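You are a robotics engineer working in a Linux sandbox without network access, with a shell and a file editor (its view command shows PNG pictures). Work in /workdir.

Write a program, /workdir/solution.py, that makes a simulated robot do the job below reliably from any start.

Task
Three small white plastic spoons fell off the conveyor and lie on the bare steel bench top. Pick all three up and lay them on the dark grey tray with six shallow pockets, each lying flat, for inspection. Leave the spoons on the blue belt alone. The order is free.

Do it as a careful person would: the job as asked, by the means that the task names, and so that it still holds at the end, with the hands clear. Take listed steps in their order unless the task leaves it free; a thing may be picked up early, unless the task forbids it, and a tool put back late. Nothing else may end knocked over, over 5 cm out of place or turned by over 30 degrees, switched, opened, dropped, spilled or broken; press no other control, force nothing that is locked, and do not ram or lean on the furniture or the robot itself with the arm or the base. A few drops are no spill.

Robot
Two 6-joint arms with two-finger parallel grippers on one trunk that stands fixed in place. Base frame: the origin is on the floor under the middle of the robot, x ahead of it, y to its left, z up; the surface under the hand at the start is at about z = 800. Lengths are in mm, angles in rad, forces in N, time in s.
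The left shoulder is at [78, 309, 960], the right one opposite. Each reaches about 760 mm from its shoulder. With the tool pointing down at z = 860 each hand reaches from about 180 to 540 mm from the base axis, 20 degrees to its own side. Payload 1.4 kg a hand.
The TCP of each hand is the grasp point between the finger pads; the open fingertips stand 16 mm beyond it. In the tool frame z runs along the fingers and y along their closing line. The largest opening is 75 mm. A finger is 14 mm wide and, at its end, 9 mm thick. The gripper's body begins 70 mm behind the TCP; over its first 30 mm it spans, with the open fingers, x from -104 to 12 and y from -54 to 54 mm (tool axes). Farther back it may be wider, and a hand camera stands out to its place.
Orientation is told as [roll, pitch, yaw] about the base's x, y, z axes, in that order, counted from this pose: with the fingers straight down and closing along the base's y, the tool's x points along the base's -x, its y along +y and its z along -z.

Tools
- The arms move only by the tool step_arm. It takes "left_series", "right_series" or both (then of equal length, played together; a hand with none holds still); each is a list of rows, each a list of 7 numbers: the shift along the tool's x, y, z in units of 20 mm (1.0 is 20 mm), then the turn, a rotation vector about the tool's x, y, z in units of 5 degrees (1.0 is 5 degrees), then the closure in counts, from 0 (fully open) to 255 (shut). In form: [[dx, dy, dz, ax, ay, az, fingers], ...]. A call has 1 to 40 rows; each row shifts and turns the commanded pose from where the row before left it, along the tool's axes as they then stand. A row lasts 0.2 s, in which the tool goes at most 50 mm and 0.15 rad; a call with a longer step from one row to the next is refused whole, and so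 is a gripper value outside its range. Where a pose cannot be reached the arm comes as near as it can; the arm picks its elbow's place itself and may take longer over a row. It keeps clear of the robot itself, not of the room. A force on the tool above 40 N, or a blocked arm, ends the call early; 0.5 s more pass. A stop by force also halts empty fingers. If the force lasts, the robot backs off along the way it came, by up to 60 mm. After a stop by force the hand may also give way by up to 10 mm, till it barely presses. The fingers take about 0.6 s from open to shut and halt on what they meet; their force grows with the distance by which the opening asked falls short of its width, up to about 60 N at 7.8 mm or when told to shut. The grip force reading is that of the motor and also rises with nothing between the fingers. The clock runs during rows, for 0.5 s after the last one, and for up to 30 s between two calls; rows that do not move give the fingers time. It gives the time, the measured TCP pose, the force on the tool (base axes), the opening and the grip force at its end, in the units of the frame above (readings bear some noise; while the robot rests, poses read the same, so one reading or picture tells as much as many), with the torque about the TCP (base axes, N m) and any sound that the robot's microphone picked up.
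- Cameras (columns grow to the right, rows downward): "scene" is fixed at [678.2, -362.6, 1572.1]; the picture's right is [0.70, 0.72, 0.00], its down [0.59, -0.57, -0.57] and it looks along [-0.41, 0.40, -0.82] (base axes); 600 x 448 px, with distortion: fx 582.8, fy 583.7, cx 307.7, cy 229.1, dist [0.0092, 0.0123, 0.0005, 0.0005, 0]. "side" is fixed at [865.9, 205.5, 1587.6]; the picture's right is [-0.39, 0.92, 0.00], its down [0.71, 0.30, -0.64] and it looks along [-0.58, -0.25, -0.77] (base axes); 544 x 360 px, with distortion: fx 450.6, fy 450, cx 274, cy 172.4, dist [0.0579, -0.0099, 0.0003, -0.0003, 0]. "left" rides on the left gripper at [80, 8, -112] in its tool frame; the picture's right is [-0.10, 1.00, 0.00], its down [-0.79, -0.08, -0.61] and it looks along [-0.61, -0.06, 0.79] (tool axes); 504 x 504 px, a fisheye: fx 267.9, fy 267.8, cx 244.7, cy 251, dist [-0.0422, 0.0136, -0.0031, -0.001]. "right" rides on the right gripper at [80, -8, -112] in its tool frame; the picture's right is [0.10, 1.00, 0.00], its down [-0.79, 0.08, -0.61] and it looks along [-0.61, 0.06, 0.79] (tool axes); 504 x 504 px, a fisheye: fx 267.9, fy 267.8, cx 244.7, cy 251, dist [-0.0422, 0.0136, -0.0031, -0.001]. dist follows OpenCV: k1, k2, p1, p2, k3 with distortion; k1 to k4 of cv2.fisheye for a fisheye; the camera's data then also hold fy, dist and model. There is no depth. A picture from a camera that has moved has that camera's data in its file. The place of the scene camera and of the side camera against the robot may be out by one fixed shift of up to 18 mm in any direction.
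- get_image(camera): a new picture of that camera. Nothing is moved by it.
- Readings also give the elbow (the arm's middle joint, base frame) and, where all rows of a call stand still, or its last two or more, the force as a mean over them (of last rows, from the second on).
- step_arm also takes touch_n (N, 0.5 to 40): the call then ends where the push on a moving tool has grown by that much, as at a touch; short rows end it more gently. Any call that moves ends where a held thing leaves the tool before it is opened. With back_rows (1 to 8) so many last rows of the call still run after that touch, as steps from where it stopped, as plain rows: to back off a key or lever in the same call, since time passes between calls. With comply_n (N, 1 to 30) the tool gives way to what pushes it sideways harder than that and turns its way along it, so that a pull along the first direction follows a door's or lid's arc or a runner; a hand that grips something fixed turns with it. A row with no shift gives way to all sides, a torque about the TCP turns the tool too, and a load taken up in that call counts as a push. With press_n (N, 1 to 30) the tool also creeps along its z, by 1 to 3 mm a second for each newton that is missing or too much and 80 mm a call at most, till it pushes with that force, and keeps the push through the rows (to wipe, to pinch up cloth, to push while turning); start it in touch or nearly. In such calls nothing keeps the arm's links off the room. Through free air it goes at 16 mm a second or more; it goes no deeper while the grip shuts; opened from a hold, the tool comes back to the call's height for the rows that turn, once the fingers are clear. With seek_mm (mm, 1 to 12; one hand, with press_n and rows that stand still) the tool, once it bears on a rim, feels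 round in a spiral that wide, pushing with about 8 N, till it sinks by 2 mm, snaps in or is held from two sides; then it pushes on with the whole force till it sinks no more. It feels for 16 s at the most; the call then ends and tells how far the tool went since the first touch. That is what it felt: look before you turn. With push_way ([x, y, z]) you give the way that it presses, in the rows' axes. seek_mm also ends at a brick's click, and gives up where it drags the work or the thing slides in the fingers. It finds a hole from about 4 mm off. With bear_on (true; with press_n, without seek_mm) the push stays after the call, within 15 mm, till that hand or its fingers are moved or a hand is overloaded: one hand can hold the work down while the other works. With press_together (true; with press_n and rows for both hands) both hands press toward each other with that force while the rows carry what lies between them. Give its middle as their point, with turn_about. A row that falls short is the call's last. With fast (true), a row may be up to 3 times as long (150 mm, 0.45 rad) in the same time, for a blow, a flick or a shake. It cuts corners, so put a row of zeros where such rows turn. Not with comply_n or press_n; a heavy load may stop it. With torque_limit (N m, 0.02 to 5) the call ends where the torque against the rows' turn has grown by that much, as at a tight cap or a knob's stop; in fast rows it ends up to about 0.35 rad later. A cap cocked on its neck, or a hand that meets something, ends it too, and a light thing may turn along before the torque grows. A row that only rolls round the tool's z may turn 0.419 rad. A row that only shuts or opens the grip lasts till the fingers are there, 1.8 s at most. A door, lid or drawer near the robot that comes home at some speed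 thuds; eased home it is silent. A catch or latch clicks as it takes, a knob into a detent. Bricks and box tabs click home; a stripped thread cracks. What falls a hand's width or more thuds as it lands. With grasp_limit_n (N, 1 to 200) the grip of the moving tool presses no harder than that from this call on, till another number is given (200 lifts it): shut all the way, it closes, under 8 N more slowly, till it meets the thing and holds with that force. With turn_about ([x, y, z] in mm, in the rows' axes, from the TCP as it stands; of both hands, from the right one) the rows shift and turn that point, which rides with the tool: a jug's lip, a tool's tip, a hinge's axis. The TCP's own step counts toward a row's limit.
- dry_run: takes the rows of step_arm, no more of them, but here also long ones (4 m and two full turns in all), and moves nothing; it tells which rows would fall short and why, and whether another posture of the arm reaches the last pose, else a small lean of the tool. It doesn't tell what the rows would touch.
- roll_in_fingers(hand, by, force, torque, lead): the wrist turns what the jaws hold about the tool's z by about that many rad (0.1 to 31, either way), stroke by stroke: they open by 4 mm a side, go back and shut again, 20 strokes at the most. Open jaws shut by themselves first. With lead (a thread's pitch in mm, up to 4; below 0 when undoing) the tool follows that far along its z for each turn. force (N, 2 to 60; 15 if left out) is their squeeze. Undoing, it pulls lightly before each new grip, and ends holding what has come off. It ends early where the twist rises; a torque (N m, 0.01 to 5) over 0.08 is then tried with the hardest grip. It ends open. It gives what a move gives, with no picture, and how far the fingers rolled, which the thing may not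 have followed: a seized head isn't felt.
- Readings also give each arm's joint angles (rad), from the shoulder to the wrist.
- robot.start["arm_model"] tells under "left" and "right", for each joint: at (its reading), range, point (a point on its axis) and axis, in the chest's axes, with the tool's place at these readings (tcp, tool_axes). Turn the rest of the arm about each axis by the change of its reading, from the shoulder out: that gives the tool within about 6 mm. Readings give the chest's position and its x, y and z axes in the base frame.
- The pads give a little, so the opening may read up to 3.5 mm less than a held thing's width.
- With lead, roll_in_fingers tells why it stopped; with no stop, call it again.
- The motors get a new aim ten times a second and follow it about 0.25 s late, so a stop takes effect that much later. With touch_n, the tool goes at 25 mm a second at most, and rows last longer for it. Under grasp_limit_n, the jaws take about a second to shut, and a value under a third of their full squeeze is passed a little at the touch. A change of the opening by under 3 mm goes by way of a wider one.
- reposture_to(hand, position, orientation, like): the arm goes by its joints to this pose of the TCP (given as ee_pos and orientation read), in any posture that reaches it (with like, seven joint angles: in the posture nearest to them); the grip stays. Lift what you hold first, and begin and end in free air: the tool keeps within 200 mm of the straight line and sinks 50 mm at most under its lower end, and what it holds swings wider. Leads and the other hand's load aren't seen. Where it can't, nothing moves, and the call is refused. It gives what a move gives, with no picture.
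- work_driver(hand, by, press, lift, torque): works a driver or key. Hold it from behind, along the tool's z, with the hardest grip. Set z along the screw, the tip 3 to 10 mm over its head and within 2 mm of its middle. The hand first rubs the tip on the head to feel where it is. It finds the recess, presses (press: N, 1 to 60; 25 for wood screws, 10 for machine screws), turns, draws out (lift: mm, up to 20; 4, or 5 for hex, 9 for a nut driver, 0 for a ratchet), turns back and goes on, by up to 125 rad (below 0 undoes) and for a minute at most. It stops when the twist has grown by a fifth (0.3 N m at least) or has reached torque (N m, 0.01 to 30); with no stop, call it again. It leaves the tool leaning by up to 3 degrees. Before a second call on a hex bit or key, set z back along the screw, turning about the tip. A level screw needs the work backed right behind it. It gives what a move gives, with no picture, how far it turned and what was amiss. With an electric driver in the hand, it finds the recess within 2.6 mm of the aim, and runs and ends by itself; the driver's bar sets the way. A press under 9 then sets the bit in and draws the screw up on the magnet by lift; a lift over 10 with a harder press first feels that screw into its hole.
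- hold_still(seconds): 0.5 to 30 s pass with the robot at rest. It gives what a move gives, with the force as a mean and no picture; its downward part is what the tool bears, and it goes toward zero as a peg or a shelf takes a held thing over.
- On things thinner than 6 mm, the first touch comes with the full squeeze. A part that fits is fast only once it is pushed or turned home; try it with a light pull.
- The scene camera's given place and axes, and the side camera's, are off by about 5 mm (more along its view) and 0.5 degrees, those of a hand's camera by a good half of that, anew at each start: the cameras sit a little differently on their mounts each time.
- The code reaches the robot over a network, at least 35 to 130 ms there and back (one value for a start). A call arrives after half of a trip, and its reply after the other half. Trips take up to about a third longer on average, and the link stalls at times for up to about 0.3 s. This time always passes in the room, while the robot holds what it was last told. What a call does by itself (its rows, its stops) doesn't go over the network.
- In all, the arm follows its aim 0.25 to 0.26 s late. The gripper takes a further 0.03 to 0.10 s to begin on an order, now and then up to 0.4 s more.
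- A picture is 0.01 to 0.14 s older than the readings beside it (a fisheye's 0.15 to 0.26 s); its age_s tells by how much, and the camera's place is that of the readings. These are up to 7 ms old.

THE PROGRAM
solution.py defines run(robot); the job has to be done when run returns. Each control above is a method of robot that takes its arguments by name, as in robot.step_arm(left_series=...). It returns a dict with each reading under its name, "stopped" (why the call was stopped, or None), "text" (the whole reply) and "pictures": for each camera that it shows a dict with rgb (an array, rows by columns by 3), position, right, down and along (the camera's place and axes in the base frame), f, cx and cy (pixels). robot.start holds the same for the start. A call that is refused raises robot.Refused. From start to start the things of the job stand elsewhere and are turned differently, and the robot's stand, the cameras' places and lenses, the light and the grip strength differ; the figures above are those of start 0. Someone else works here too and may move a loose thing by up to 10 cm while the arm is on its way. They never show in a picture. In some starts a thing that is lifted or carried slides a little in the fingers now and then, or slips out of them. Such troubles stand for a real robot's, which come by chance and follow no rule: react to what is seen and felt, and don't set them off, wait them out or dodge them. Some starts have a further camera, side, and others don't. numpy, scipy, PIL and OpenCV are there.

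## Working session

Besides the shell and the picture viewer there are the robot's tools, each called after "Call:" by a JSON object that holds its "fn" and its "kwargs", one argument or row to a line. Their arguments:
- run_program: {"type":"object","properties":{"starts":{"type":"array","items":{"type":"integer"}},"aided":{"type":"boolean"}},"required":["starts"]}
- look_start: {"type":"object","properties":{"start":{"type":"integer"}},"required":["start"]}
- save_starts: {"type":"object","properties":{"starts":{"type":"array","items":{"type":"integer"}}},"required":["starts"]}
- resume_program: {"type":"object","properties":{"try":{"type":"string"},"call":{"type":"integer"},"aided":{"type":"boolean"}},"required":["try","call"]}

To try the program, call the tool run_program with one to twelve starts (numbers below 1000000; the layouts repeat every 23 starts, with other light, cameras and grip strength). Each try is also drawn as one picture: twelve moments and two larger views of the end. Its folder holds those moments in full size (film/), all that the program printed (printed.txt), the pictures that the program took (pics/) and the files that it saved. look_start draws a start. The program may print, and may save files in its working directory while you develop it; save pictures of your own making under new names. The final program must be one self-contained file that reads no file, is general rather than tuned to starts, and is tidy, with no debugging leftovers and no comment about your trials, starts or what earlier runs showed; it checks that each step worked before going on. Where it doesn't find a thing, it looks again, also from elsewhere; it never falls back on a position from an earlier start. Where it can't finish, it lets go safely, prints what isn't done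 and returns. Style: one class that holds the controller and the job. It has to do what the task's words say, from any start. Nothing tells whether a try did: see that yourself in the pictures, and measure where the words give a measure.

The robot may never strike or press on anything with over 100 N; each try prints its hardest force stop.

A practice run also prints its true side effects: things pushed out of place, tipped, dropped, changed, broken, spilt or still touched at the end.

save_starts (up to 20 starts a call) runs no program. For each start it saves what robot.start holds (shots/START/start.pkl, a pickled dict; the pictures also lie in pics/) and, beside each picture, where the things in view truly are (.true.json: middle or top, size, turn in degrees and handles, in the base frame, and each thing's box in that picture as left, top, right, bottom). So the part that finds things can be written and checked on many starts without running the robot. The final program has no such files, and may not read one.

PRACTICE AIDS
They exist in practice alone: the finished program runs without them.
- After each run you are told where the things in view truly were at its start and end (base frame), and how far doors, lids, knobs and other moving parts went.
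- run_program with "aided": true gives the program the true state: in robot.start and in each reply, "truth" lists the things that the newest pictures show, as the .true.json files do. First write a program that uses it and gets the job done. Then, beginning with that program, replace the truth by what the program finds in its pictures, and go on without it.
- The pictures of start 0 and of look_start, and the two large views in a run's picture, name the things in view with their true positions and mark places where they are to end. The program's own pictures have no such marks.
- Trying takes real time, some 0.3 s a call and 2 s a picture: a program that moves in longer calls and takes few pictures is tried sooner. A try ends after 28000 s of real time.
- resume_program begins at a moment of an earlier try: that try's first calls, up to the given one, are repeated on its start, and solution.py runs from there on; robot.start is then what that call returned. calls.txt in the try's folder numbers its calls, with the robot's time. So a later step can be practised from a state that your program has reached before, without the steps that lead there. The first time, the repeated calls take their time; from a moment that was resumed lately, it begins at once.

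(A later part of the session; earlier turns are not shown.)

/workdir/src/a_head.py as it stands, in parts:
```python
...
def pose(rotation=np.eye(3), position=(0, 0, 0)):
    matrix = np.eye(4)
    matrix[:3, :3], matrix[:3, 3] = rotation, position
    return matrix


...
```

```bash
cd /workdir && sed -n 331,800p src/d_job.py; cat src/z_dev.py; cat build.sh tr.sh show.py dev.py
```

```text
        """Whether a finger that comes down at this place would land on the tray's edge or on another spoon."""
        feet = [place @ flat_pose(x, side * (opening / 2 + y), 0, 0) for side in (-1, 1) for x in (-8, 8) for y in (0, 9)]
        if not spoon.on_tray and any(self.over_tray(foot, 1.5) for foot in feet):
            return True
        return any(np.linalg.norm((inverse(other.pose) @ foot)[:2, 3] / (BOWL[0] + 6, BOWL[1] + 2)) < 1
                   for other in self.loose if other is not spoon for foot in feet)

    def grips(self, spoon, pockets):
        """The ways to take a spoon, best first.  One taken by its ends, or out of reach of the pockets, is relayed."""
        grips = []
        for skew, opening, extra in GRIPS:
            if grips and not spoon.tries and grips[0].cost < extra:
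                break
            for hand, turned in itertools.product(HANDS, (skew, skew + math.pi)):
                place = spoon.pose @ flat_pose(0, 0, 0, turned)
                if opening > OPENING:
                    place = spoon.pose @ flat_pose(-STUB / 2, 0, 0, turned)
                if self.crowded(spoon, place, opening):
                    continue
                onward = {lean: pockets[hand, lean] if opening <= OPENING else math.inf for lean in LEANS}
                cost, lean = min((3 * lean + min(onward[lean], RELAY_COST) + self.strain(hand, place, lean), lean)
                                 for lean in LEANS)
                if cost < math.inf:
                    grips.append(SimpleNamespace(
                        cost=cost + extra, spoon=spoon, hand=hand, lean=lean, opening=opening,
                        offset=inverse(spoon.pose) @ place, relay=onward[lean] > RELAY_COST))
            grips.sort(key=lambda grip: grip.cost)
        return grips

    def plan(self, surveys):
        """A grip on that one of the likeliest spoons which leaves the least choice; None if none is worth a try."""
        worth = [spoon for spoon in self.loose if spoon.tries < surveys - 1 + 12 * (spoon.score - SURE_SCORE)]
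        pockets = {(hand, lean): self.best_pocket(hand, lean)[0] for hand in HANDS for lean in LEANS}
        choices = []
        for spoon in sorted(worth, key=lambda spoon: 0.05 * spoon.tries - spoon.score):
            grips = len(choices) < SPOONS - len(self.seated) and self.grips(spoon, pockets)
            if grips:
                choices.append(grips[spoon.tries // 2 % len(grips)])
        return max(choices, key=lambda grip: min(grip.cost, 2.5) - 3 * grip.spoon.tries, default=None)

    def free_spot(self, hand, lean):
        """A clear place in the middle of the bench, within reach of both hands."""
        for x, y in sorted(RELAY_SPOTS, key=lambda spot: math.dist(spot, RELAY_SPOTS[0])):
            place = flat_pose(x, y, BENCH_Z + RIM_HEIGHT, 0)
            if (not self.over_tray(place, 50) and all(gap(place, spoon.pose) > 75 for spoon in self.loose)
                    and self.strain(hand, place, lean) < math.inf):
                return place
        return None

    # ------------------------------------------------------------ picking and laying

    def find_again(self, hand, spoon, reach):
        """Measure a spoon that lies just under the fingers; False if it is not there."""
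        score, place = match_spoon(self.look(hand), spoon.pose, reach, reach / 25)
        if score > SPOON_SCORE:
            spoon.pose = place
        return score > SPOON_SCORE

    def straddle(self, grip):
        """Set the open fingers down on either side of the spoon, checking it at each height."""
        hand, spoon = grip.hand, grip.spoon

        def aim(height):
            return tool_over(spoon.pose @ grip.offset, grip.lean, height)

        planned = spoon.pose
        spoon.tries += 1
        if self.arms[hand].opening != grip.opening:
            self.set_fingers(hand, grip.opening)
        if not self.travel(hand, aim(LOOK_HEIGHT)):
            return False
        if not spoon.on_tray:
            self.note_spoons(self.look(hand), spoon.pose[:2, 3], 50)
            if spoon.score == 0 or abs(wrap(heading(spoon.pose) - heading(planned))) > 0.4:
                return False
        for _ in range(3):
            if not (self.settle(hand, aim(AIM_HEIGHT), 1.5) and self.find_again(hand, spoon, 9)):
                return False
            if gap(aim(0), self.tool(hand)) < 3.5:
                break
        else:
            return False
        if self.touch_down(hand, aim(0)) > 4.5 or not self.find_again(hand, spoon, 6):
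            return False
        return gap(aim(0), self.tool(hand)) < 5

    def pick(self, grip):
        """Take a spoon; gives its pose in the tool's axes, or None."""
        hand, spoon = grip.hand, grip.spoon
        if not self.straddle(grip):
            return None
        self.set_fingers(hand, 0)
        self.arms[hand].width = 2 * BOWL[1] if grip.opening <= OPENING else 2 * BOWL[0] + STUB
        if not self.holding(hand):
            self.set_fingers(hand, grip.opening)
            return None
        self.forget(spoon)
        tool = self.tool(hand)
        centred = apply(tool, (inverse(tool) @ spoon.pose)[:3, 3] * (1, 0, 1))
        return inverse(tool) @ flat_pose(*centred, heading(tool) + math.pi * (grip.offset[0, 0] < 0))

    def put_down(self, hand, place, lean):
        """Set the held spoon down on the bench and let go."""
        if self.travel(hand, tool_over(place, lean, CARRY_HEIGHT), CARRY_HEIGHT) and self.holding(hand):
            if self.settle(hand, tool_over(place, lean, AIM_HEIGHT), 2.0):
                self.touch_down(hand, tool_over(place, lean))
        self.set_fingers(hand, self.arms[hand].width + 12)

    def lay(self, hand, lean, held):
        """Carry the held spoon to a free pocket and let it go just over the ribs; False if that did not work."""
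        chosen_at, low = None, False

        def aim(height):
            place = self.pocket(index) @ flat_pose(0, 0, height, turned + math.pi * (held[0, 0] > 0))
            return place @ flat_pose(STUB / 2, 0, 0, 0)

        for _ in range(10):
            if chosen_at is None or gap(chosen_at, self.tray) > 10:
                strain, index, turned = self.best_pocket(hand, lean)
                if strain == math.inf:
                    return False
                chosen_at, low = self.tray, False
                moved = self.travel(hand, aim(CARRY_HEIGHT - TRAY_HEIGHT) @ inverse(held), CARRY_HEIGHT)
            else:
                moved, low = self.settle(hand, aim(RELEASE_HEIGHT) @ inverse(held), 0.9), True
            view = self.look(hand)
            if not self.holding(hand):
                return False
            score, place = match_spoon(view, self.tool(hand) @ held, 8, 0.3)
            if score > SURE_SCORE:
                held = inverse(self.tool(hand)) @ place
            if not self.measure_tray(view):
                view, chosen_at = self.view_of(hand, self.tray[:2, 3], 260), None
                if not (view and self.measure_tray(view)):
                    return False
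                continue
            miss = inverse(aim(RELEASE_HEIGHT)) @ self.tool(hand) @ held
            if low and (abs(miss[:3, 3]) < RELEASE_TOLERANCE).all() and abs(heading(miss)) < 0.07:
                self.set_fingers(hand, OPENING)
                return True
            if not moved:
                chosen_at = None
        return False

    def transfer(self, grip):
        """Move one spoon on its way, and look at what has come of it."""
        hand, source = grip.hand, grip.spoon.pose
        held = self.pick(grip)
        if held is None:
            self.look_round(hand, source[:2, 3])
            if not grip.spoon.on_tray:
                return
        elif grip.relay or not self.lay(hand, grip.lean, held):
            if self.holding(hand):
                spot = self.free_spot(hand, grip.lean)
                self.put_down(hand, grip.spoon.pose @ grip.offset if spot is None else spot, grip.lean)
            point = self.tool(hand)[:2, 3]
            self.rise(hand, BENCH_Z + TIP + LOOK_HEIGHT)
            self.set_fingers(hand, OPENING)
            self.look_round(hand, point)
        self.checked = self.inspect_tray(hand)

    def finished(self):
        return self.checked and len(self.seated) >= SPOONS

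    def work(self):
        surveys = 0
        for _ in range(ROUNDS):
            if self.finished():
                return
            grip = self.plan(surveys) if self.checked else None
            if grip:
                self.transfer(grip)
            elif surveys < len(SURVEY_TURNS):
                self.survey(SURVEY_TURNS[surveys])
                self.checked = self.inspect_tray(HANDS[-1])
                surveys += 1
            else:
                return

    def run(self):
        try:
            self.work()
        except self.robot.Refused as refusal:
            print(f"The robot refused a move: {refusal}")
        for hand in HANDS:
            if self.holding(hand):
                self.touch_down(hand, raised(self.tool(hand), BENCH_Z + TIP - self.tool(hand)[2, 3]))
                self.set_fingers(hand, self.arms[hand].width + 12)
            self.park(hand)
        if self.finished():
            print("Done: all three spoons lie flat in pockets of the tray.")
        elif self.tray is None:
            print("Not done: the tray was not found.")
        else:
            print(f"Not done: only {len(self.seated)} of {SPOONS} spoons were seen lying flat in pockets of the tray.")


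def run(robot):
    SpoonJob(robot).run()


# ======== development tail: logging only
import pickle, time, functools
np.set_printoptions(precision=2, suppress=True, linewidth=200)
_LOG = []
_JOB = []
class _Proxy:
    def __init__(s, r): s._r = r; s.start = r.start; s.Refused = r.Refused; s.n = 0; _LOG.append(('start', r.start))
    def __getattr__(s, name):
        f = getattr(s._r, name)
        def g(**k):
            o = f(**k); s.n += 1
            _LOG.append((name, {a: b for a, b in o.items() if a != 'text'}))
            if o.get('stopped'): print('   STOP', s.n, o['stopped'][:150])
            if 'sound' in o.get('text', '') or 'thud' in o.get('text', ''): print('   SOUND', s.n, [l for l in o['text'].split('\n') if 'sound' in l or 'thud' in l])
            return o
        return g
def _p(m): return '(%.1f %.1f %.1f %.0f)' % (*m[:3, 3], math.degrees(heading(m)))
def _wrap(name, show):
    if not hasattr(SpoonJob, name): return
    f = getattr(SpoonJob, name)
    def g(self, *a, **k):
        n = self.robot.n; t = time.process_time()
        o = f(self, *a, **k)
        try: txt = show(self, o, *a, **k)
        except Exception as e: txt = 'ERR %r' % e
        if txt: print('[%d-%d t%.0f cpu%.1f] %s %s' % (n, self.robot.n, self.reading['clock'], time.process_time() - t, name, txt))
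        return o
    setattr(SpoonJob, name, g)
def _loose(j): return ' '.join('%s%.2f/%d%s' % (_p(s.pose), s.score, s.tries, 'T' * s.on_tray) for s in j.loose)
def _err(j, h, tool): e = difference(tool, j.tool(h)); return '%s %s deg' % (e[:3].round(1), np.degrees(e[3:]).round(1))
_wrap('measure_tray', lambda j, o, v, *a, **k: '%s %s' % (v.hand, 'q%.2f n%d d%.0f %s tilt %s' % (v.tray.quality, v.tray.edges, np.linalg.norm(v.tray.frame[:3, 3]), _p(j.tray), np.degrees((v.pose @ v.tray.frame)[:2, 2]).round(1)) if o else 'none'))
_wrap('survey', lambda j, o, *a: _loose(j) + ''.join('\n     %s %s %s mount %s' % (h, np.degrees(j.arms[h].errors[:6]).round(1), j.arms[h].errors[6:].round(1), j.arms[h].mount[:3, 3].round(1)) for h in HANDS))
_wrap('note_spoons', lambda j, o, *a, **k: _loose(j))
_wrap('inspect_tray', lambda j, o, *a: '%s seated %s blocked %s %s' % (o, j.seated, j.blocked, _loose(j)))
_wrap('plan', lambda j, o, *a: o and '%s %s turned %.0f lean %.0f open %.0f cost %.2f%s' % (o.hand, _p(o.spoon.pose), math.degrees(heading(o.offset)), math.degrees(o.lean), o.opening, o.cost, ' RELAY' * bool(o.relay)) or 'none')
_wrap('go', lambda j, o, h, t, *a, **k: '' if o else 'FAILED %s %s %s' % (h, _p(t), _err(j, h, t)))
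_wrap('settle', lambda j, o, h, t, *a, **k: _err(j, h, t) + ' F %s' % j.reading[h + '_ft_force'])
_wrap('touch_down', lambda j, o, h, t, *a, **k: 'h %.1f ' % o + _err(j, h, t) + ' F %s' % j.reading[h + '_ft_force'])
_wrap('set_fingers', lambda j, o, h, w: '%s %s -> %s f %s at %s' % (h, w, j.reading[h + '_grip_width'], j.reading[h + '_grasp_force'], _p(j.tool(h))))
_wrap('pick', lambda j, o, *a: 'none' if o is None else str(o if isinstance(o, bool) else o[:3, 3].round(1)))
_wrap('lay', lambda j, o, *a: str(o))
_match = match_spoon
def match_spoon(view, guess, *a, **k):
    o = _match(view, guess, *a, **k)
    if a or k: print('     match %.2f %s moved %s' % (o[0], _p(o[1]), _p(inverse(guess) @ o[1])))
    return o
_look = SpoonJob.look
def _look2(self, hand, *a, **k):
    v = _look(self, hand, *a, **k); _LOG.append(('view', dict(n=self.robot.n, hand=hand, pose=v.pose, tool=self.tool(hand), tray=self.tray, mount=self.arms[hand].mount))); return v
SpoonJob.look = _look2
_run = run
def run(robot):
    import io, contextlib, traceback
    out = io.StringIO()
    try:
        with contextlib.redirect_stdout(out): _run(_Proxy(robot))
    finally:
        pickle.dump(_LOG, open('log.pkl', 'wb')); open('trace.txt', 'w').write(out.getvalue()); print(out.getvalue().strip().split('\n')[-1])
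#!/bin/bash
cd /workdir
if [ "$1" = final ]; then cat src/[a-d]_*.py > solution.py; else cat src/[a-d]_*.py src/z_dev.py > solution.py; fi
python -c "import ast;ast.parse(open('solution.py').read())" && wc -l solution.py
#!/bin/bash
# brief trace of runs
for d in "$@"; do echo "== $d"; grep -E "plan |STOP|SOUND|FAILED|pick none|lay False|inspect_tray|tray (left|right) none|one:|survey" runs/$d/trace.txt | sed -E 's/ cpu[0-9.]+//; s/ 805.5//g; s/; the commanded pose.*//' | cut -c1-${W:-170}; done
exec(open('dev.py').read())
ims=[];cache={}
for a in sys.argv[1:]:
    r,ns=a.split(':'); V=logviews(glob.glob('runs/'+r)[0])
    for n in ns.split(','):
        k=min(V,key=lambda k:abs(k-int(n))); im=V[k].rgb[:400].copy(); cv2.putText(im,f'{r} {k}',(4,14),0,.5,(255,255,0)); ims.append(im)
sheet(ims,min(3,len(ims)),'v/a.png')
import glob,pickle,time,sys,os
exec(''.join(open(f).read() for f in sorted(glob.glob('src/[a-c]_*.py'))))
from scipy.optimize import least_squares
from geo import shots,sheet
from lib0 import load,truth
def toolpose(read,h): return pose(Rotation.from_euler('xyz',read[h+'_orientation']).as_matrix()@TOOL_DOWN,read[h+'_ee_pos'])
def startshots(n):
    d=load(n); d['truth']=truth(n)
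    return [dict(tag='start',cam=c,pic=p,read=d,truth=d['truth'],start=d,run=f'shots/{n}') for c,p in d['pictures'].items()]
def viewof(s,margin=6):
    v=make_view(s['pic'])
    if s['cam'] in HANDS: hide_gripper(v,inverse(v.pose)@toolpose(s['read'],s['cam']),s['read'][s['cam']+'_grip_width'],margin)
    return v
def calibrated(run):
    """shots of a run with hand cameras corrected through the joint model, in the true frame"""
    S=shots(run); F=pickle.load(open('fits.pkl','rb')); out=[]
    for h in HANDS:
        O=[f for f in F if f['run']==run and f['cam']==h and f['q']>.88 and f['n']>150]
        ch=arm_chain(S[0]['start'],h); tr=[t for t in S[0]['start']['truth'] if t['name']=='sample tray'][0]
        T0=flat_pose(*tr['centre'][:2],811,math.radians(tr['yaw']))
        def cor(x,read,P):
            q=np.array(read[h+'_joint angles'])[ch.used]
            return nudge([*x[6:9],0,0,0])@forward(ch,q+x[:6])[0]@inverse(forward(ch,q)[0])@P
        def errs(x):
            o_=[]
            for o in O:
                W=cor(x,o['read'],o['pose'])@o['frame']
                if W[:3,0]@T0[:3,0]<0: W=W@flat_pose(0,0,0,math.pi)
                o_.append(np.r_[W[:3,3]-T0[:3,3],np.degrees(turn_vector(W[:3,:3]@T0[:3,:3].T))]/[1,1,1,.3,.3,.4])
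            return np.ravel(o_)
        sp=np.r_[.015,.02,.02,.05,.04,.05,5,5,5]
        x=least_squares(lambda x:np.r_[errs(x),x/sp],np.zeros(9),x_scale=sp,loss='soft_l1',f_scale=1.5).x if O else np.zeros(9)
        for s in S:
            if s['cam']==h:
                s['view']=viewof(s); s['view'].pose=cor(x,s['read'],s['view'].pose)
    for s in S:
        if 'view' not in s: s['view']=viewof(s)
    return S
def patch(v,P,z,size=(70,44),res=.25,img=None):
    a,b=np.meshgrid(np.arange(-size[0]/2,size[0]/2,res),np.arange(-size[1]/2,size[1]/2,res))
    X=apply(P,np.stack([a,b,a*0],-1)); X[...,2]=z
    uv=pixels(v,X).astype(np.float32); return cv2.remap(v.grey if img is None else img,uv,None,cv2.INTER_CUBIC)
def logviews(run):
    """views of a job run, by call number, posed as the program had them"""
    L=pickle.load(open(run+'/log.pkl','rb')); out={}; last=L[0][1]
    for i,(t,o) in enumerate(L):
        if 'left_ee_pos' in o: last=o
        if t=='view':
            g=L[i-1][1]; p=g['pictures'][o['hand']]; v=make_view(p); v.rgb=p['rgb']
            hide_gripper(v,inverse(o['mount'])@inverse(v.pose)@toolpose(last,o['hand']),last[o['hand']+'_grip_width'],4)
            v.pose=o['pose']; v.hand=o['hand']; v.tooltrue=o['tool']; v.tray0=o['tray']; v.truth=g.get('truth'); v.read=last; v.n=o['n']; v.run=run
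            out[o['n']]=v
    return out
```

```bash
cd /workdir && W=170 ./tr.sh 008_start1 008_start5 008_start8 008_start16
```

```text
== 008_start1
[33-33 t41] measure_tray right none
[0-41 t53] survey (301.7 39.6 -76)0.75/0 (276.8 53.8 -160)0.28/0 (578.9 425.2 -31)0.31/0 (286.1 -184.9 162)0.73/0 (396.0 -186.2 152)0.71/0
[41-45 t75] inspect_tray True seated [] blocked [] (301.7 39.6 -76)0.75/0 (276.8 53.8 -160)0.28/0 (578.9 425.2 -31)0.31/0 (286.1 -184.9 162)0.73/0 (396.0 -186.2 152)0.71/
[45-45 t75] plan left (301.7 39.6 -76) turned 20 lean 0 open 40 cost 1.67
[75-79 t122] inspect_tray True seated [3] blocked [3] (578.9 425.2 -31)0.31/0 (286.1 -184.9 162)0.73/0 (396.0 -186.2 152)0.71/0
[79-79 t122] plan right (396.0 -186.2 152) turned 180 lean 14 open 40 cost 1.06
   STOP 104 stopped in row 8 (right hand): the held thing left the tool
[103-104 t159] go FAILED right (408.2 46.3 852.9 -6) [ 2.4 23.3  2.4] [-0.  -0.1  2.4] deg
[102-106 t160] lay False
[112-116 t173] inspect_tray True seated [] blocked [3] (578.9 425.2 -31)0.31/0 (286.1 -184.9 162)0.73/0 (418.0 -21.9 -147)0.60/0 (460.3 2.1 26)0.33/0 (423.3 122.2 814.3 1
[116-116 t173] plan right (286.1 -184.9 162) turned 180 lean 14 open 40 cost 1.06
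[142-146 t214] inspect_tray True seated [5] blocked [5, 3] (578.9 425.2 -31)0.31/0 (418.0 -21.9 -147)0.60/0 (460.3 2.1 26)0.33/0 (425.8 119.6 814.6 180)0.65/0T
[146-146 t214] plan left (418.0 -21.9 -147) turned 180 lean 0 open 40 cost 0.36
[170-170 t248] measure_tray left none
[177-177 t258] measure_tray left none
[184-184 t267] measure_tray left none
   STOP 186 stopped in row 4 (left hand): the held thing left the tool
[185-186 t272] go FAILED left (462.5 76.3 948.1 -29) [26.5 -4.3 22.9] [ -1.5  -5.1 -13.4] deg
[166-192 t277] lay False
[198-201 t288] inspect_tray True seated [3] blocked [3, 5, 0, 1] (578.9 425.2 -31)0.31/0 (459.3 0.0 24)0.32/0 (400.2 47.7 814.5 158)0.88/0T (511.4 74.8 814.5 -67)0.63/0T
[201-201 t288] plan left (511.4 74.8 814.5 -67) turned -0 lean 14 open 40 cost 0.84
   STOP 217 stopped in row 2 (left hand): the held thing left the tool
[216-217 t310] go FAILED left (511.6 75.6 851.0 -63) [ 3.1 -1.5 14.4] [-0.4 -0.7 -0. ] deg
[216-220 t313] lay False
[226-229 t324] inspect_tray True seated [3] blocked [3, 5, 0, 1] (578.9 425.2 -31)0.31/0 (459.3 0.0 24)0.32/0 (400.1 48.4 814.6 159)0.88/0T (511.7 72.9 814.6 -66)0.66/0T
[229-229 t324] plan left (511.7 72.9 814.6 -66) turned 0 lean 14 open 40 cost 0.84
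[260-264 t366] inspect_tray True seated [3, 5, 2] blocked [3, 5, 2] (578.9 425.2 -31)0.31/0 (459.3 0.0 24)0.32/0
Done: all three spoons lie flat in pockets of the tray.
== 008_start5
[0-38 t49] survey (477.3 229.3 178)0.73/0 (302.7 4.2 135)0.59/0 (435.6 -101.4 39)0.74/0
[38-42 t70] inspect_tray True seated [] blocked [] (477.3 229.3 178)0.73/0 (302.7 4.2 135)0.59/0 (435.6 -101.4 39)0.74/0
[42-42 t70] plan right (435.6 -101.4 39) turned 0 lean 0 open 40 cost 0.23
[69-74 t113] inspect_tray True seated [5] blocked [5] (477.3 229.3 178)0.73/0 (302.7 4.2 135)0.59/0
[74-74 t113] plan left (477.3 229.3 178) turned 180 lean 0 open 40 cost 0.18
[107-112 t161] inspect_tray True seated [3, 5] blocked [3, 5] (302.7 4.2 135)0.59/0
[112-112 t161] plan left (302.7 4.2 135) turned 180 lean 0 open 40 cost 0.19
[112-125 t178] pick none
[129-129 t182] plan left (303.9 -0.6 134) turned 180 lean 0 open 40 cost 0.19
[129-142 t201] pick none
[146-146 t205] plan right (305.1 0.5 134) turned 0 lean 7 open 40 cost 0.92
[146-159 t226] pick none
[163-163 t232] plan none
[170-170 t244] measure_tray left none
[191-191 t273] measure_tray right none
[163-200 t284] survey (302.5 2.6 133)0.65/3 (340.1 -27.0 -38)0.31/0
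[200-203 t301] inspect_tray True seated [5, 3] blocked [5, 3] (302.5 2.6 133)0.65/3 (340.1 -27.0 -38)0.31/0
[203-203 t301] plan right (302.5 2.6 133) turned -0 lean 7 open 40 cost 0.91
[203-215 t321] pick none
[219-219 t327] plan none
[223-223 t337] measure_tray left none
[244-244 t367] measure_tray right none
[219-260 t388] survey (304.0 2.5 134)0.53/4 (189.2 -111.9 149)0.31/0
[260-266 t412] inspect_tray True seated [5, 3] blocked [5, 3] (304.0 2.5 134)0.53/4 (189.2 -111.9 149)0.31/0
[266-266 t412] plan right (304.0 2.5 134) turned 180 lean 7 open 40 cost 0.99
[293-297 t453] inspect_tray True seated [5, 4, 3] blocked [5, 4, 3] (189.2 -111.9 149)0.31/0
Done: all three spoons lie flat in pockets of the tray.
== 008_start8
[7-7 t9] measure_tray left none
[10-10 t13] measure_tray left none
[27-27 t35] measure_tray right none
[0-40 t51] survey (406.8 85.1 -124)0.78/0 (462.0 -65.1 91)0.65/0 (327.7 -266.1 108)0.73/0 (467.0 -111.3 -83)0.28/0 (179.6 -6.5 173)0.31/0
[40-43 t70] inspect_tray True seated [] blocked [] (406.8 85.1 -124)0.78/0 (462.0 -65.1 91)0.65/0 (327.7 -266.1 108)0.73/0 (467.0 -111.3 -83)0.28/0 (179.6 -6.5 173)0.31/0
[43-43 t70] plan left (406.8 85.1 -124) turned -0 lean 0 open 40 cost 0.38
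[43-56 t91] pick none
[63-63 t100] plan right (327.7 -266.1 108) turned 180 lean 0 open 40 cost 0.20
[84-156 t196] lay False
[175-178 t222] inspect_tray True seated [] blocked [] (407.8 85.0 -124)0.64/1 (461.8 -64.3 91)0.72/0 (467.0 -111.3 -83)0.28/0 (374.2 -0.2 178)0.43/0
[178-178 t222] plan right (461.8 -64.3 91) turned -0 lean 0 open 40 cost 0.18
[201-277 t320] lay False
[297-300 t348] inspect_tray True seated [] blocked [] (407.8 85.0 -124)0.64/1 (458.5 -114.5 -100)0.28/0 (374.2 -0.2 178)0.43/0 (521.3 -27.0 101)0.29/0 (488.6 -75.0 176)0.
[300-300 t348] plan right (368.1 -80.4 4) turned -0 lean 0 open 40 cost 0.19
[330-334 t394] inspect_tray True seated [2] blocked [2] (407.8 85.0 -124)0.64/1 (458.5 -114.5 -100)0.28/0 (373.5 -2.2 177)0.53/0 (521.3 -27.0 101)0.29/0 (488.6 -75.0 176)
[334-334 t394] plan left (373.5 -2.2 177) turned 180 lean 0 open 40 cost 0.17
[334-350 t419] pick none
[354-354 t424] plan left (407.3 82.4 -124) turned 0 lean 0 open 40 cost 0.40
[354-366 t445] pick none
[373-373 t453] plan left (376.1 -3.2 -179) turned 180 lean 0 open 40 cost 0.18
[373-384 t473] pick none
[390-390 t480] plan left (407.0 83.8 -125) turned 180 lean 0 open 40 cost 0.41
[390-402 t502] pick none
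[409-409 t510] plan right (376.0 -3.6 179) turned 180 lean 0 open 40 cost 0.23
[444-444 t557] measure_tray right none
[455-455 t570] measure_tray right none
[466-466 t583] measure_tray right none
[478-482 t603] inspect_tray True seated [1, 2] blocked [1, 2] (406.5 85.9 -124)0.79/3 (458.5 -114.5 -100)0.28/0 (521.3 -27.0 101)0.29/0 (488.6 -75.0 176)0.28/0 (229.1 29.
[482-482 t603] plan left (406.5 85.9 -124) turned 180 lean 0 open 40 cost 0.43
[482-496 t624] pick none
[502-502 t632] plan right (405.8 84.8 -125) turned 180 lean 14 open 40 cost 0.76
[533-537 t677] inspect_tray True seated [1, 2, 5] blocked [1, 2, 5] (458.5 -114.5 -100)0.28/0 (521.3 -27.0 101)0.29/0 (488.6 -75.0 176)0.28/0 (235.1 27.4 -102)0.32/0
Done: all three spoons lie flat in pockets of the tray.
== 008_start16
[15-15 t17] measure_tray left none
[27-27 t35] measure_tray right none
[0-42 t55] survey (529.5 226.6 16)0.65/0 (331.9 -135.1 135)0.74/0 (427.5 -293.2 -114)0.71/0
[42-45 t75] inspect_tray True seated [] blocked [] (529.5 226.6 16)0.65/0 (331.9 -135.1 135)0.74/0 (427.5 -293.2 -114)0.71/0
[45-45 t75] plan left (529.5 226.6 16) turned 0 lean 25 open 40 cost 1.59
[82-82 t124] measure_tray left none
[101-101 t145] measure_tray left none
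   STOP 106 stopped in row 7 (left hand): the held thing left the tool
[65-109 t158] lay False
   STOP 110 stopped in row 1 (left hand): the held thing left the tool
[109-110 t159] go FAILED left (463.8 -67.7 871.0 -1) [-0.5  0.2 23.4] [0.1 0.1 0. ] deg
[115-119 t170] inspect_tray True seated [2] blocked [2] (334.6 -133.9 135)0.74/0 (427.5 -293.2 -114)0.71/0
[119-119 t170] plan right (334.6 -133.9 135) turned 180 lean 0 open 40 cost 0.40
[119-123 t181] pick none
[128-128 t188] plan right (383.3 -200.0 135) turned 180 lean 0 open 40 cost 0.32
[163-167 t233] inspect_tray True seated [2] blocked [0, 2] (427.5 -293.2 -114)0.71/0 (462.8 -152.3 815.0 -169)0.89/0T
[167-167 t233] plan right (427.5 -293.2 -114) turned 180 lean 0 open 40 cost 0.31
[187-187 t261] measure_tray right none
[195-195 t272] measure_tray right none
[202-202 t281] measure_tray right none
[209-209 t290] measure_tray right none
[216-216 t299] measure_tray right none
[224-224 t310] measure_tray right none
[232-232 t320] measure_tray right none
[240-240 t330] measure_tray right none
[247-247 t340] measure_tray right none
[255-255 t350] measure_tray right none
[183-259 t356] lay False
   STOP 260 stopped in row 6 (right hand): the held thing left the tool
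[259-260 t358] go FAILED right (370.0 0.0 851.0 -0) [-41.6  42.8 -34.2] [-1.2  7.2 -8.5] deg
[266-269 t369] inspect_tray True seated [2] blocked [0, 2] (463.6 -153.7 814.6 -170)0.88/0T
[269-269 t369] plan right (463.6 -153.7 814.6 -170) turned 180 lean 0 open 40 cost 0.17
[269-288 t396] pick none
[292-295 t404] inspect_tray True seated [2] blocked [0, 2] (463.7 -153.5 814.6 -169)0.88/1T
[295-295 t404] plan right (463.7 -153.5 814.6 -169) turned 180 lean 0 open 40 cost 0.17
[295-310 t428] pick none
[315-318 t437] inspect_tray True seated [2] blocked [0, 2] (466.6 -154.7 814.7 -161)0.89/2T
[318-318 t437] plan right (466.6 -154.7 814.7 -161) turned 180 lean 0 open 33 cost 1.17
[318-341 t469] pick none
[347-350 t480] inspect_tray True seated [0, 2] blocked [0, 2] 
[350-350 t480] plan none
[354-354 t489] measure_tray left none
[357-357 t493] measure_tray left none
[350-382 t527] survey (437.7 178.5 -136)0.78/0
[382-385 t546] inspect_tray True seated [0, 2] blocked [0, 2] (437.7 178.5 -136)0.78/0
[385-385 t546] plan left (437.7 178.5 -136) turned 180 lean 0 open 40 cost 4.15 RELAY
[422-428 t603] inspect_tray True seated [2, 0] blocked [2, 0] (373.8 -0.2 178)0.67/0
[428-428 t603] plan right (373.8 -0.2 178) turned 180 lean 0 open 40 cost 0.26
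[428-444 t627] pick none
[449-449 t633] plan right (374.3 1.8 178) turned 180 lean 0 open 40 cost 0.26
[449-460 t651] pick none
[464-464 t656] plan right (375.8 0.1 177) turned 180 lean 0 open 33 cost 1.26
[464-477 t678] pick none
[482-482 t684] plan right (376.2 -0.3 177) turned 180 lean 0 open 33 cost 1.26
[482-495 t703] pick none
[500-500 t709] plan right (376.1 -0.0 178) turned -160 lean 0 open 40 cost 1.70
[500-514 t729] pick none
[519-519 t735] plan right (423.7 2.4 7) turned 20 lean 7 open 40 cost 2.04
[519-523 t743] pick none
[527-527 t748] plan none
[531-531 t757] measure_tray left none
[549-549 t782] measure_tray right none
[527-565 t804] survey (373.1 2.8 178)0.61/5 (179.4 -270.4 -117)0.28/0
[565-568 t823] inspect_tray True seated [0, 2] blocked [0, 2] (373.1 2.8 178)0.61/5 (179.4 -270.4 -117)0.28/0
[568-568 t823] plan right (179.4 -270.4 -117) turned 180 lean 0 open 40 cost 0.35
[568-573 t833] pick none
[577-577 t838] plan none
[581-581 t846] measure_tray left none
[585-585 t851] measure_tray left none
[577-610 t888] survey (373.0 -0.5 177)0.69/5
[610-613 t903] inspect_tray True seated [0, 2] blocked [0, 2] (373.0 -0.5 177)0.69/5
[613-613 t903] plan right (373.0 -0.5 177) turned -160 lean 0 open 40 cost 1.70
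[613-625 t922] pick none
[630-630 t927] plan right (374.9 1.4 177) turned 160 lean 0 open 40 cost 1.86
[630-642 t946] pick none
[647-647 t953] plan right (377.0 -1.1 177) turned 160 lean 0 open 40 cost 1.86
[647-661 t974] pick none
[666-666 t980] plan right (415.7 -39.8 108) turned 0 lean 0 open 40 cost 0.35
[666-670 t990] pick none
[674-674 t996] plan right (425.3 -4.5 -4) turned 0 lean 0 open 40 cost 0.25
[674-677 t1003] pick none
Not done: only 2 of 3 spoons were seen lying flat in pockets of the tray.
```

```bash
cd /workdir && sed -E 's/ cpu[0-9.]+//; s/ 805.5//g' runs/008_start0/trace.txt | cut -c1-190 | head -90
```

```text
[5-5 t6] measure_tray left q0.84 n237 d428 (452.8 -20.3 810.0 97) tilt [0.1 0.3]
[9-9 t10] measure_tray left q0.93 n283 d367 (447.1 -21.9 811.6 95) tilt [0.1 0.1]
[12-12 t13] measure_tray left q1.00 n257 d280 (446.8 -21.5 811.4 95) tilt [0.  0.2]
[15-15 t16] measure_tray left q0.98 n158 d317 (444.1 -19.1 810.9 95) tilt [0.3 0. ]
[18-18 t20] measure_tray left q0.99 n279 d221 (451.0 -17.2 811.8 95) tilt [-0.1  0.4]
[23-23 t26] measure_tray left q1.00 n285 d221 (448.1 -20.6 811.8 95) tilt [-0. -0.]
[27-27 t32] measure_tray right q0.78 n177 d407 (450.4 -13.9 803.5 98) tilt [ 2.8 -0.1]
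[30-30 t35] measure_tray right q0.77 n165 d337 (452.2 -26.0 806.6 98) tilt [2.4 1.1]
[33-33 t38] measure_tray right q1.00 n257 d251 (446.2 -21.6 811.0 95) tilt [-0. -0.]
[37-37 t43] measure_tray right q0.99 n198 d307 (446.1 -21.9 811.2 95) tilt [ 0.2 -0.1]
[40-40 t47] measure_tray right q0.99 n279 d218 (446.7 -22.6 811.0 94) tilt [0.  0.2]
[44-44 t52] measure_tray right q0.99 n285 d215 (447.3 -22.2 811.0 94) tilt [-0.1 -0.3]
[44-44 t52] note_spoons (410.7 -158.2 14)0.43/0 (559.1 151.5 -22)0.41/0
[44-44 t52] note_spoons (410.7 -158.2 14)0.43/0 (559.1 151.5 -22)0.41/0
[44-44 t52] note_spoons (410.7 -158.2 14)0.43/0 (559.1 151.5 -22)0.41/0 (389.1 -262.7 162)0.61/0
[44-44 t52] note_spoons (408.4 -155.7 14)0.57/0 (559.1 151.5 -22)0.41/0 (389.1 -262.7 162)0.61/0
[44-44 t52] note_spoons (408.4 -155.7 14)0.57/0 (559.1 151.5 -22)0.41/0 (389.1 -262.7 162)0.61/0
[44-44 t52] note_spoons (409.7 -156.9 16)0.57/0 (559.1 151.5 -22)0.41/0 (389.1 -262.7 162)0.61/0
[0-44 t52] survey (409.7 -156.9 16)0.57/0 (559.1 151.5 -22)0.41/0 (389.1 -262.7 162)0.61/0
     left [ 0.3  0.1 -1.1 -2.   2.3 -2.1] [-1.2 -0.2  3. ] mount [ 2.2  0.1 -0. ]
     right [-0.1 -0.  -0.3 -2.5  0.5  3.4] [1.2 0.2 0.7] mount [ 1. -1. -0.]
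[47-47 t72] measure_tray right q1.00 n281 d228 (445.8 -21.8 811.3 95) tilt [-0.1 -0.1]
[44-47 t72] inspect_tray True seated [] blocked [] (409.7 -156.9 16)0.57/0 (559.1 151.5 -22)0.41/0 (389.1 -262.7 162)0.61/0
[47-47 t72] plan left (559.1 151.5 -22) turned -0 lean 14 open 40 cost 0.79
[52-52 t86] note_spoons (409.7 -156.9 16)0.57/0 (558.7 151.0 -22)0.57/1 (389.1 -262.7 162)0.61/0
[52-54 t89] settle [-1.1  0.3 -0.2] [0.1 0.5 0.1] deg F [5.3, -1.7, -0.4]
     match 0.39 (560.8 154.6 -17) moved (0.6 4.1 0.0 5)
[56-57 t92] settle [1.  0.5 0.8] [0.5 0.2 0.6] deg F [10.1, -2.5, 0.2]
     match 0.43 (560.8 155.2 -16) moved (-0.2 0.6 0.0 1)
[60-66 t99] touch_down h 6.0 [-1.4  0.1 -6.4] [ 0.3  1.5 -0. ] deg F [4.4, -2.3, 3.1]
[47-66 t99] pick none
[73-73 t105] note_spoons (409.7 -156.9 16)0.57/0 (559.2 154.4 -22)0.57/1 (389.1 -262.7 162)0.61/0
[73-73 t105] plan right (389.1 -262.7 162) turned 180 lean 0 open 40 cost 0.14
[77-77 t120] note_spoons (409.7 -156.9 16)0.57/0 (559.2 154.4 -22)0.57/1 (388.9 -261.6 161)0.72/1
[77-80 t124] settle [ 0.5 -0.6  0.3] [-0.4  0.7  0.1] deg F [-2.7, -0.1, 0.3]
     match 0.76 (389.5 -262.9 162) moved (-1.0 1.1 0.0 1)
[82-89 t131] touch_down h 0.2 [-0.4  0.9 -0.3] [-0.1  2.6 -0. ] deg F [2.4, 0.2, 3.1]
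     match 0.77 (389.8 -262.9 162) moved (-0.3 -0.2 0.0 -0)
[91-92 t135] set_fingers right 0 -> 24.9 f 14.6 at (389.4 -264.0 816.2 -18)
[73-92 t135] pick [ 0.5  0.  10.7]
     match 0.65 (401.7 7.8 843.5 -83) moved (0.1 0.1 0.0 2)
[96-96 t141] measure_tray right q0.98 n250 d162 (446.6 -20.6 811.7 95) tilt [ 0.1 -0.2]
[96-99 t144] settle [-0.2  0.6  0.6] [-0.   0.3 -0. ] deg F [-2.5, -2.8, -0.6]
     match 0.81 (405.6 7.4 818.6 -85) moved (-0.7 -0.1 -0.0 1)
[101-101 t146] measure_tray right q0.97 n247 d140 (447.6 -21.4 811.7 94) tilt [-0.  -0.2]
[101-102 t147] set_fingers right 40.0 -> 40.0 f 0.1 at (406.2 7.0 829.3 92)
[92-102 t147] lay True
[106-106 t153] measure_tray right q1.00 n247 d232 (447.4 -22.5 810.9 94) tilt [ 0. -0.]
[102-106 t153] inspect_tray True seated [5] blocked [5] (409.7 -156.9 16)0.57/0 (559.2 154.4 -22)0.57/1
[106-106 t153] plan right (409.7 -156.9 16) turned -0 lean 0 open 40 cost 0.31
[110-110 t165] note_spoons (409.9 -155.8 13)0.63/1 (559.2 154.4 -22)0.57/1
[110-115 t172] settle [-1.   0.3 -0.2] [ 0.3 -0.4  0.1] deg F [0.2, 1.5, -0.2]
     match 0.55 (410.0 -156.7 12) moved (-0.1 -0.9 0.0 -1)
[117-125 t179] touch_down h -0.2 [0.2 0.1 0.1] [-0.2  0.6  0.2] deg F [-3.4, -1.1, 0.7]
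     match 0.47 (409.8 -155.1 13) moved (0.2 1.7 0.0 1)
[127-128 t183] set_fingers right 0 -> 24.9 f 14.4 at (410.4 -156.9 815.9 12)
[106-128 t183] pick [ 0.3  0.  10.4]
     match 0.61 (409.5 -53.2 840.7 102) moved (2.1 0.3 -0.0 8)
[132-132 t188] measure_tray right q0.94 n147 d191 (446.4 -20.3 811.2 95) tilt [-0.1 -0.3]
[132-138 t194] settle [-0.1  0.7  0.2] [-0.1 -0.2  0.4] deg F [-6.0, -3.2, -0.4]
     match 0.83 (410.5 -54.7 818.6 94) moved (0.5 -0.0 -0.0 -1)
[140-140 t195] measure_tray right q0.99 n94 d177 (447.2 -22.0 811.3 94) tilt [-0.  -0.3]
[140-141 t197] set_fingers right 40.0 -> 40.0 f 0.0 at (410.6 -57.0 828.9 87)
[128-141 t197] lay True
[145-145 t202] measure_tray right q1.00 n213 d231 (446.9 -21.6 811.0 94) tilt [ 0.1 -0.1]
[141-145 t202] inspect_tray True seated [2, 5] blocked [2, 5] (559.2 154.4 -22)0.57/1
[145-145 t202] plan left (559.2 154.4 -22) turned 0 lean 14 open 40 cost 0.98
[150-150 t214] note_spoons (559.0 151.8 -22)0.57/2
[150-157 t222] settle [ 0.2 -0.1 -1. ] [ 0.   0.3 -0.1] deg F [-4.6, 0.2, -1.4]
     match 0.41 (560.8 154.0 -16) moved (0.9 2.6 0.0 6)
[159-165 t228] touch_down h 6.5 [-1.7 -0.6 -6.3] [ 0.3  1.4 -0.1] deg F [-3.8, 1.4, 1.1]
[145-165 t228] pick none
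[171-171 t234] note_spoons (560.8 154.0 -16)0.57/2
[171-171 t234] plan left (560.8 154.0 -16) turned -0 lean 14 open 33 cost 1.98
[171-172 t242] set_fingers left 33.0 -> 37.0 f 0.2 at (534.6 161.1 964.2 -16)
[177-177 t246] note_spoons (561.0 153.2 -22)0.59/3 (515.2 171.2 158)0.28/0
[177-180 t251] settle [-0.2  0.1  1. ] [ 0.4  1.2 -0.3] deg F [1.8, -1.4, 0.7]
     match 0.41 (560.0 153.7 -17) moved (-1.1 0.1 0.0 5)
[182-186 t255] touch_down h 6.1 [ 0.3  0.8 -6.4] [0.3 1.2 0.1] deg F [-8.1, 2.1, 0.3]
[171-186 t255] pick none
[192-192 t261] note_spoons (560.0 153.7 -17)0.59/3 (515.2 171.2 158)0.28/0
[192-192 t261] plan none
[196-196 t270] measure_tray left q0.98 n132 d405 (445.5 -18.5 809.5 95) tilt [0.4 0.6]
[199-199 t273] measure_tray left none
[203-203 t278] measure_tray left q1.00 n213 d249 (448.3 -19.2 810.7 95) tilt [-0.   0.2]
[206-206 t281] measure_tray left q0.99 n96 d320 (444.5 -21.3 809.2 94) tilt [0.2 0.5]
[209-209 t284] measure_tray left q0.99 n213 d224 (446.8 -21.8 811.3 94) tilt [0.1 0.1]
[214-214 t291] measure_tray right q0.95 n203 d378 (446.2 -19.4 808.0 95) tilt [0.3 0.2]
[217-217 t294] measure_tray right q1.00 n101 d300 (446.0 -20.1 809.1 95) tilt [ 0.6 -0.1]
[220-220 t297] measure_tray right q1.00 n213 d245 (446.3 -19.7 810.1 94) tilt [0.  0.3]
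```

```bash
cd /workdir && f(){ sed -E 's/ cpu[0-9.]+//; s/ 805.5//g; s/; the commanded pose.*//' runs/$1/trace.txt | awk -v a=$2 -v b=$3 '{ if (match($0,/^\[[0-9]+-[0-9]+/)) { split(substr($0,2,RLENGTH-1),p,"-"); cur=p[2] } if (cur>=a && cur<=b) print }' | grep -v note_spoons | cut -c1-150; }; f 008_start5 112 160; echo; f 008_start8 43 110; echo; f 008_start16 428 480; cat > tr2.sh <<'EOF'
#!/bin/bash
# trace of one run between two call numbers
sed -E 's/ cpu[0-9.]+//; s/ 805.5//g; s/; the commanded pose.*//' runs/$1/trace.txt | awk -v a=$2 -v b=$3 '{ if (match($0,/^\[[0-9]+-[0-9]+/)) { split(substr($0,2,RLENGTH-1),p,"-"); cur=p[2]+0 } if (cur>=a && cur<=b) print }' | grep -v ${X:-note_spoons} | cut -c1-${W:-150}
EOF
chmod +x tr2.sh
```

```text
[112-112 t161] measure_tray left q1.00 n242 d229 (436.9 36.5 811.4 176) tilt [ 0. -0.]
[107-112 t161] inspect_tray True seated [3, 5] blocked [3, 5] (302.7 4.2 135)0.59/0
[112-112 t161] plan left (302.7 4.2 135) turned 180 lean 0 open 40 cost 0.19
[115-118 t173] settle [-0.3  0.4  0.1] [ 0.5  0.4 -0. ] deg F [0.5, -0.4, 0.4]
     match 0.77 (303.9 -0.6 134) moved (-0.7 0.6 0.0 1)
[120-125 t178] touch_down h 5.3 [-0.6 -0.4 -5.5] [ 1.4  1.1 -0.3] deg F [2.8, -3.9, 3.0]
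[112-125 t178] pick none
[129-129 t182] plan left (303.9 -0.6 134) turned 180 lean 0 open 40 cost 0.19
[132-135 t195] settle [-1.   0.1 -0.9] [-0.1  0.1 -0. ] deg F [-3.9, 4.0, -0.4]
     match 0.78 (305.1 0.5 134) moved (-0.9 0.4 0.0 0)
[137-142 t201] touch_down h 5.3 [-0.4 -0.2 -5.5] [ 0.9  0.8 -0.1] deg F [1.3, -1.6, 3.2]
[129-142 t201] pick none
[146-146 t205] plan right (305.1 0.5 134) turned 0 lean 7 open 40 cost 0.92
[150-152 t220] settle [-1.  -0.1 -0.4] [-0.3  0.2  0.1] deg F [0.2, 0.2, 1.3]
     match 0.50 (305.5 4.8 132) moved (-1.6 -2.3 0.0 -7)
[154-159 t226] touch_down h 4.7 [ 0.9  0.4 -4.7] [-2.4  1.4 -0. ] deg F [-4.0, -2.8, 2.7]
[146-159 t226] pick none

[43-43 t70] measure_tray right q0.97 n274 d227 (264.9 65.9 811.6 76) tilt [ 0.3 -0.1]
[40-43 t70] inspect_tray True seated [] blocked [] (406.8 85.1 -124)0.78/0 (462.0 -65.1 91)0.65/0 (327.7 -266.1 108)0.73/0 (467.0 -111.3 -83)0.28/0 (1
[43-43 t70] plan left (406.8 85.1 -124) turned -0 lean 0 open 40 cost 0.38
[47-49 t86] settle [ 0.7  0.2 -0.4] [ 0.2  0.2 -0. ] deg F [2.8, -1.5, 1.9]
     match 0.78 (402.8 81.5 -124) moved (1.6 -0.5 0.0 -3)
[51-56 t91] touch_down h 6.1 [-1.3 -0.9 -6.2] [ 0.8  1.4 -0. ] deg F [-4.1, 1.9, 4.2]
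[43-56 t91] pick none
[63-63 t100] plan right (327.7 -266.1 108) turned 180 lean 0 open 40 cost 0.20
[67-70 t118] settle [-0.9 -0.2 -0.5] [0.1 0.2 0.2] deg F [-5.7, -1.4, 0.5]
     match 0.81 (329.4 -262.3 108) moved (0.2 -0.4 0.0 0)
[73-81 t127] touch_down h 0.3 [-0.2  0.9  0. ] [0.3 2.8 0.3] deg F [-3.0, 0.6, 1.3]
     match 0.78 (329.6 -261.8 109) moved (0.4 -0.4 0.0 1)
[83-84 t131] set_fingers right 0 -> 24.7 f 11.9 at (331.0 -262.8 815.8 -72)
[63-84 t131] pick [ 1.6 -0.  10.2]
     match 0.80 (237.2 107.8 840.8 -107) moved (-1.4 0.6 0.0 -2)
[88-88 t138] measure_tray right q0.93 n233 d156 (260.0 67.4 812.2 76) tilt [ 0.3 -0.2]
[88-95 t144] settle [ 0.3  0.7 -2.5] [-1.1  0.5  0. ] deg F [0.3, 1.1, 7.6]
     match 0.85 (229.4 106.4 822.3 -104) moved (0.0 0.0 0.0 0)
[97-97 t145] measure_tray right q0.94 n243 d141 (260.0 68.0 811.4 76) tilt [ 0.1 -0.2]
[97-103 t150] settle [ 0.6  1.1 -2.1] [-2.1  1.   0.1] deg F [0.4, 0.3, 12.9]
     match 0.85 (229.2 106.6 820.9 -104) moved (0.1 -0.1 -0.0 0)
[105-105 t151] measure_tray right q0.94 n242 d141 (259.8 68.0 810.5 76) tilt [ 0.1 -0.2]

[428-428 t603] measure_tray left q0.94 n211 d231 (503.0 -118.2 811.9 8) tilt [0.2 0.2]
[422-428 t603] inspect_tray True seated [2, 0] blocked [2, 0] (373.8 -0.2 178)0.67/0
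[428-428 t603] plan right (373.8 -0.2 178) turned 180 lean 0 open 40 cost 0.26
[428-429 t608] set_fingers right 40.0 -> 40.4 f 0.1 at (249.2 -331.5 992.5 0)
[433-437 t622] settle [ 0.6 -0.7  1.1] [ 0.1 -0.2 -0.3] deg F [-0.2, -0.3, 1.1]
     match 0.73 (374.3 1.8 178) moved (-0.7 -0.7 0.0 0)
[439-444 t627] touch_down h 4.7 [-1.2 -0.4 -4.9] [-0.7  0.7  0. ] deg F [0.2, 0.6, 3.9]
[428-444 t627] pick none
[449-449 t633] plan right (374.3 1.8 178) turned 180 lean 0 open 40 cost 0.26
[452-454 t646] settle [-0.8  0.7  0.1] [ 0.   0.4 -0.1] deg F [0.6, 0.9, 2.4]
     match 0.73 (375.8 0.1 177) moved (-0.6 -0.5 0.0 -1)
[456-460 t651] touch_down h 4.8 [ 0.5  0.3 -5. ] [-0.5  0.4  0. ] deg F [3.5, 2.6, 2.9]
[449-460 t651] pick none
[464-464 t656] plan right (375.8 0.1 177) turned 180 lean 0 open 33 cost 1.26
[464-465 t665] set_fingers right 33.0 -> 33.9 f 0.2 at (374.7 5.6 971.7 44)
[468-470 t672] settle [0.4 0.2 0.6] [-0.3  0.2 -0.1] deg F [-0.5, 0.7, 1.9]
     match 0.65 (376.2 -0.3 177) moved (-0.8 -0.1 0.0 -1)
[472-477 t678] touch_down h 4.8 [ 0.9 -0.9 -5.2] [-0.8  1.1  0. ] deg F [-1.6, -0.9, 0.6]
[464-477 t678] pick none
```

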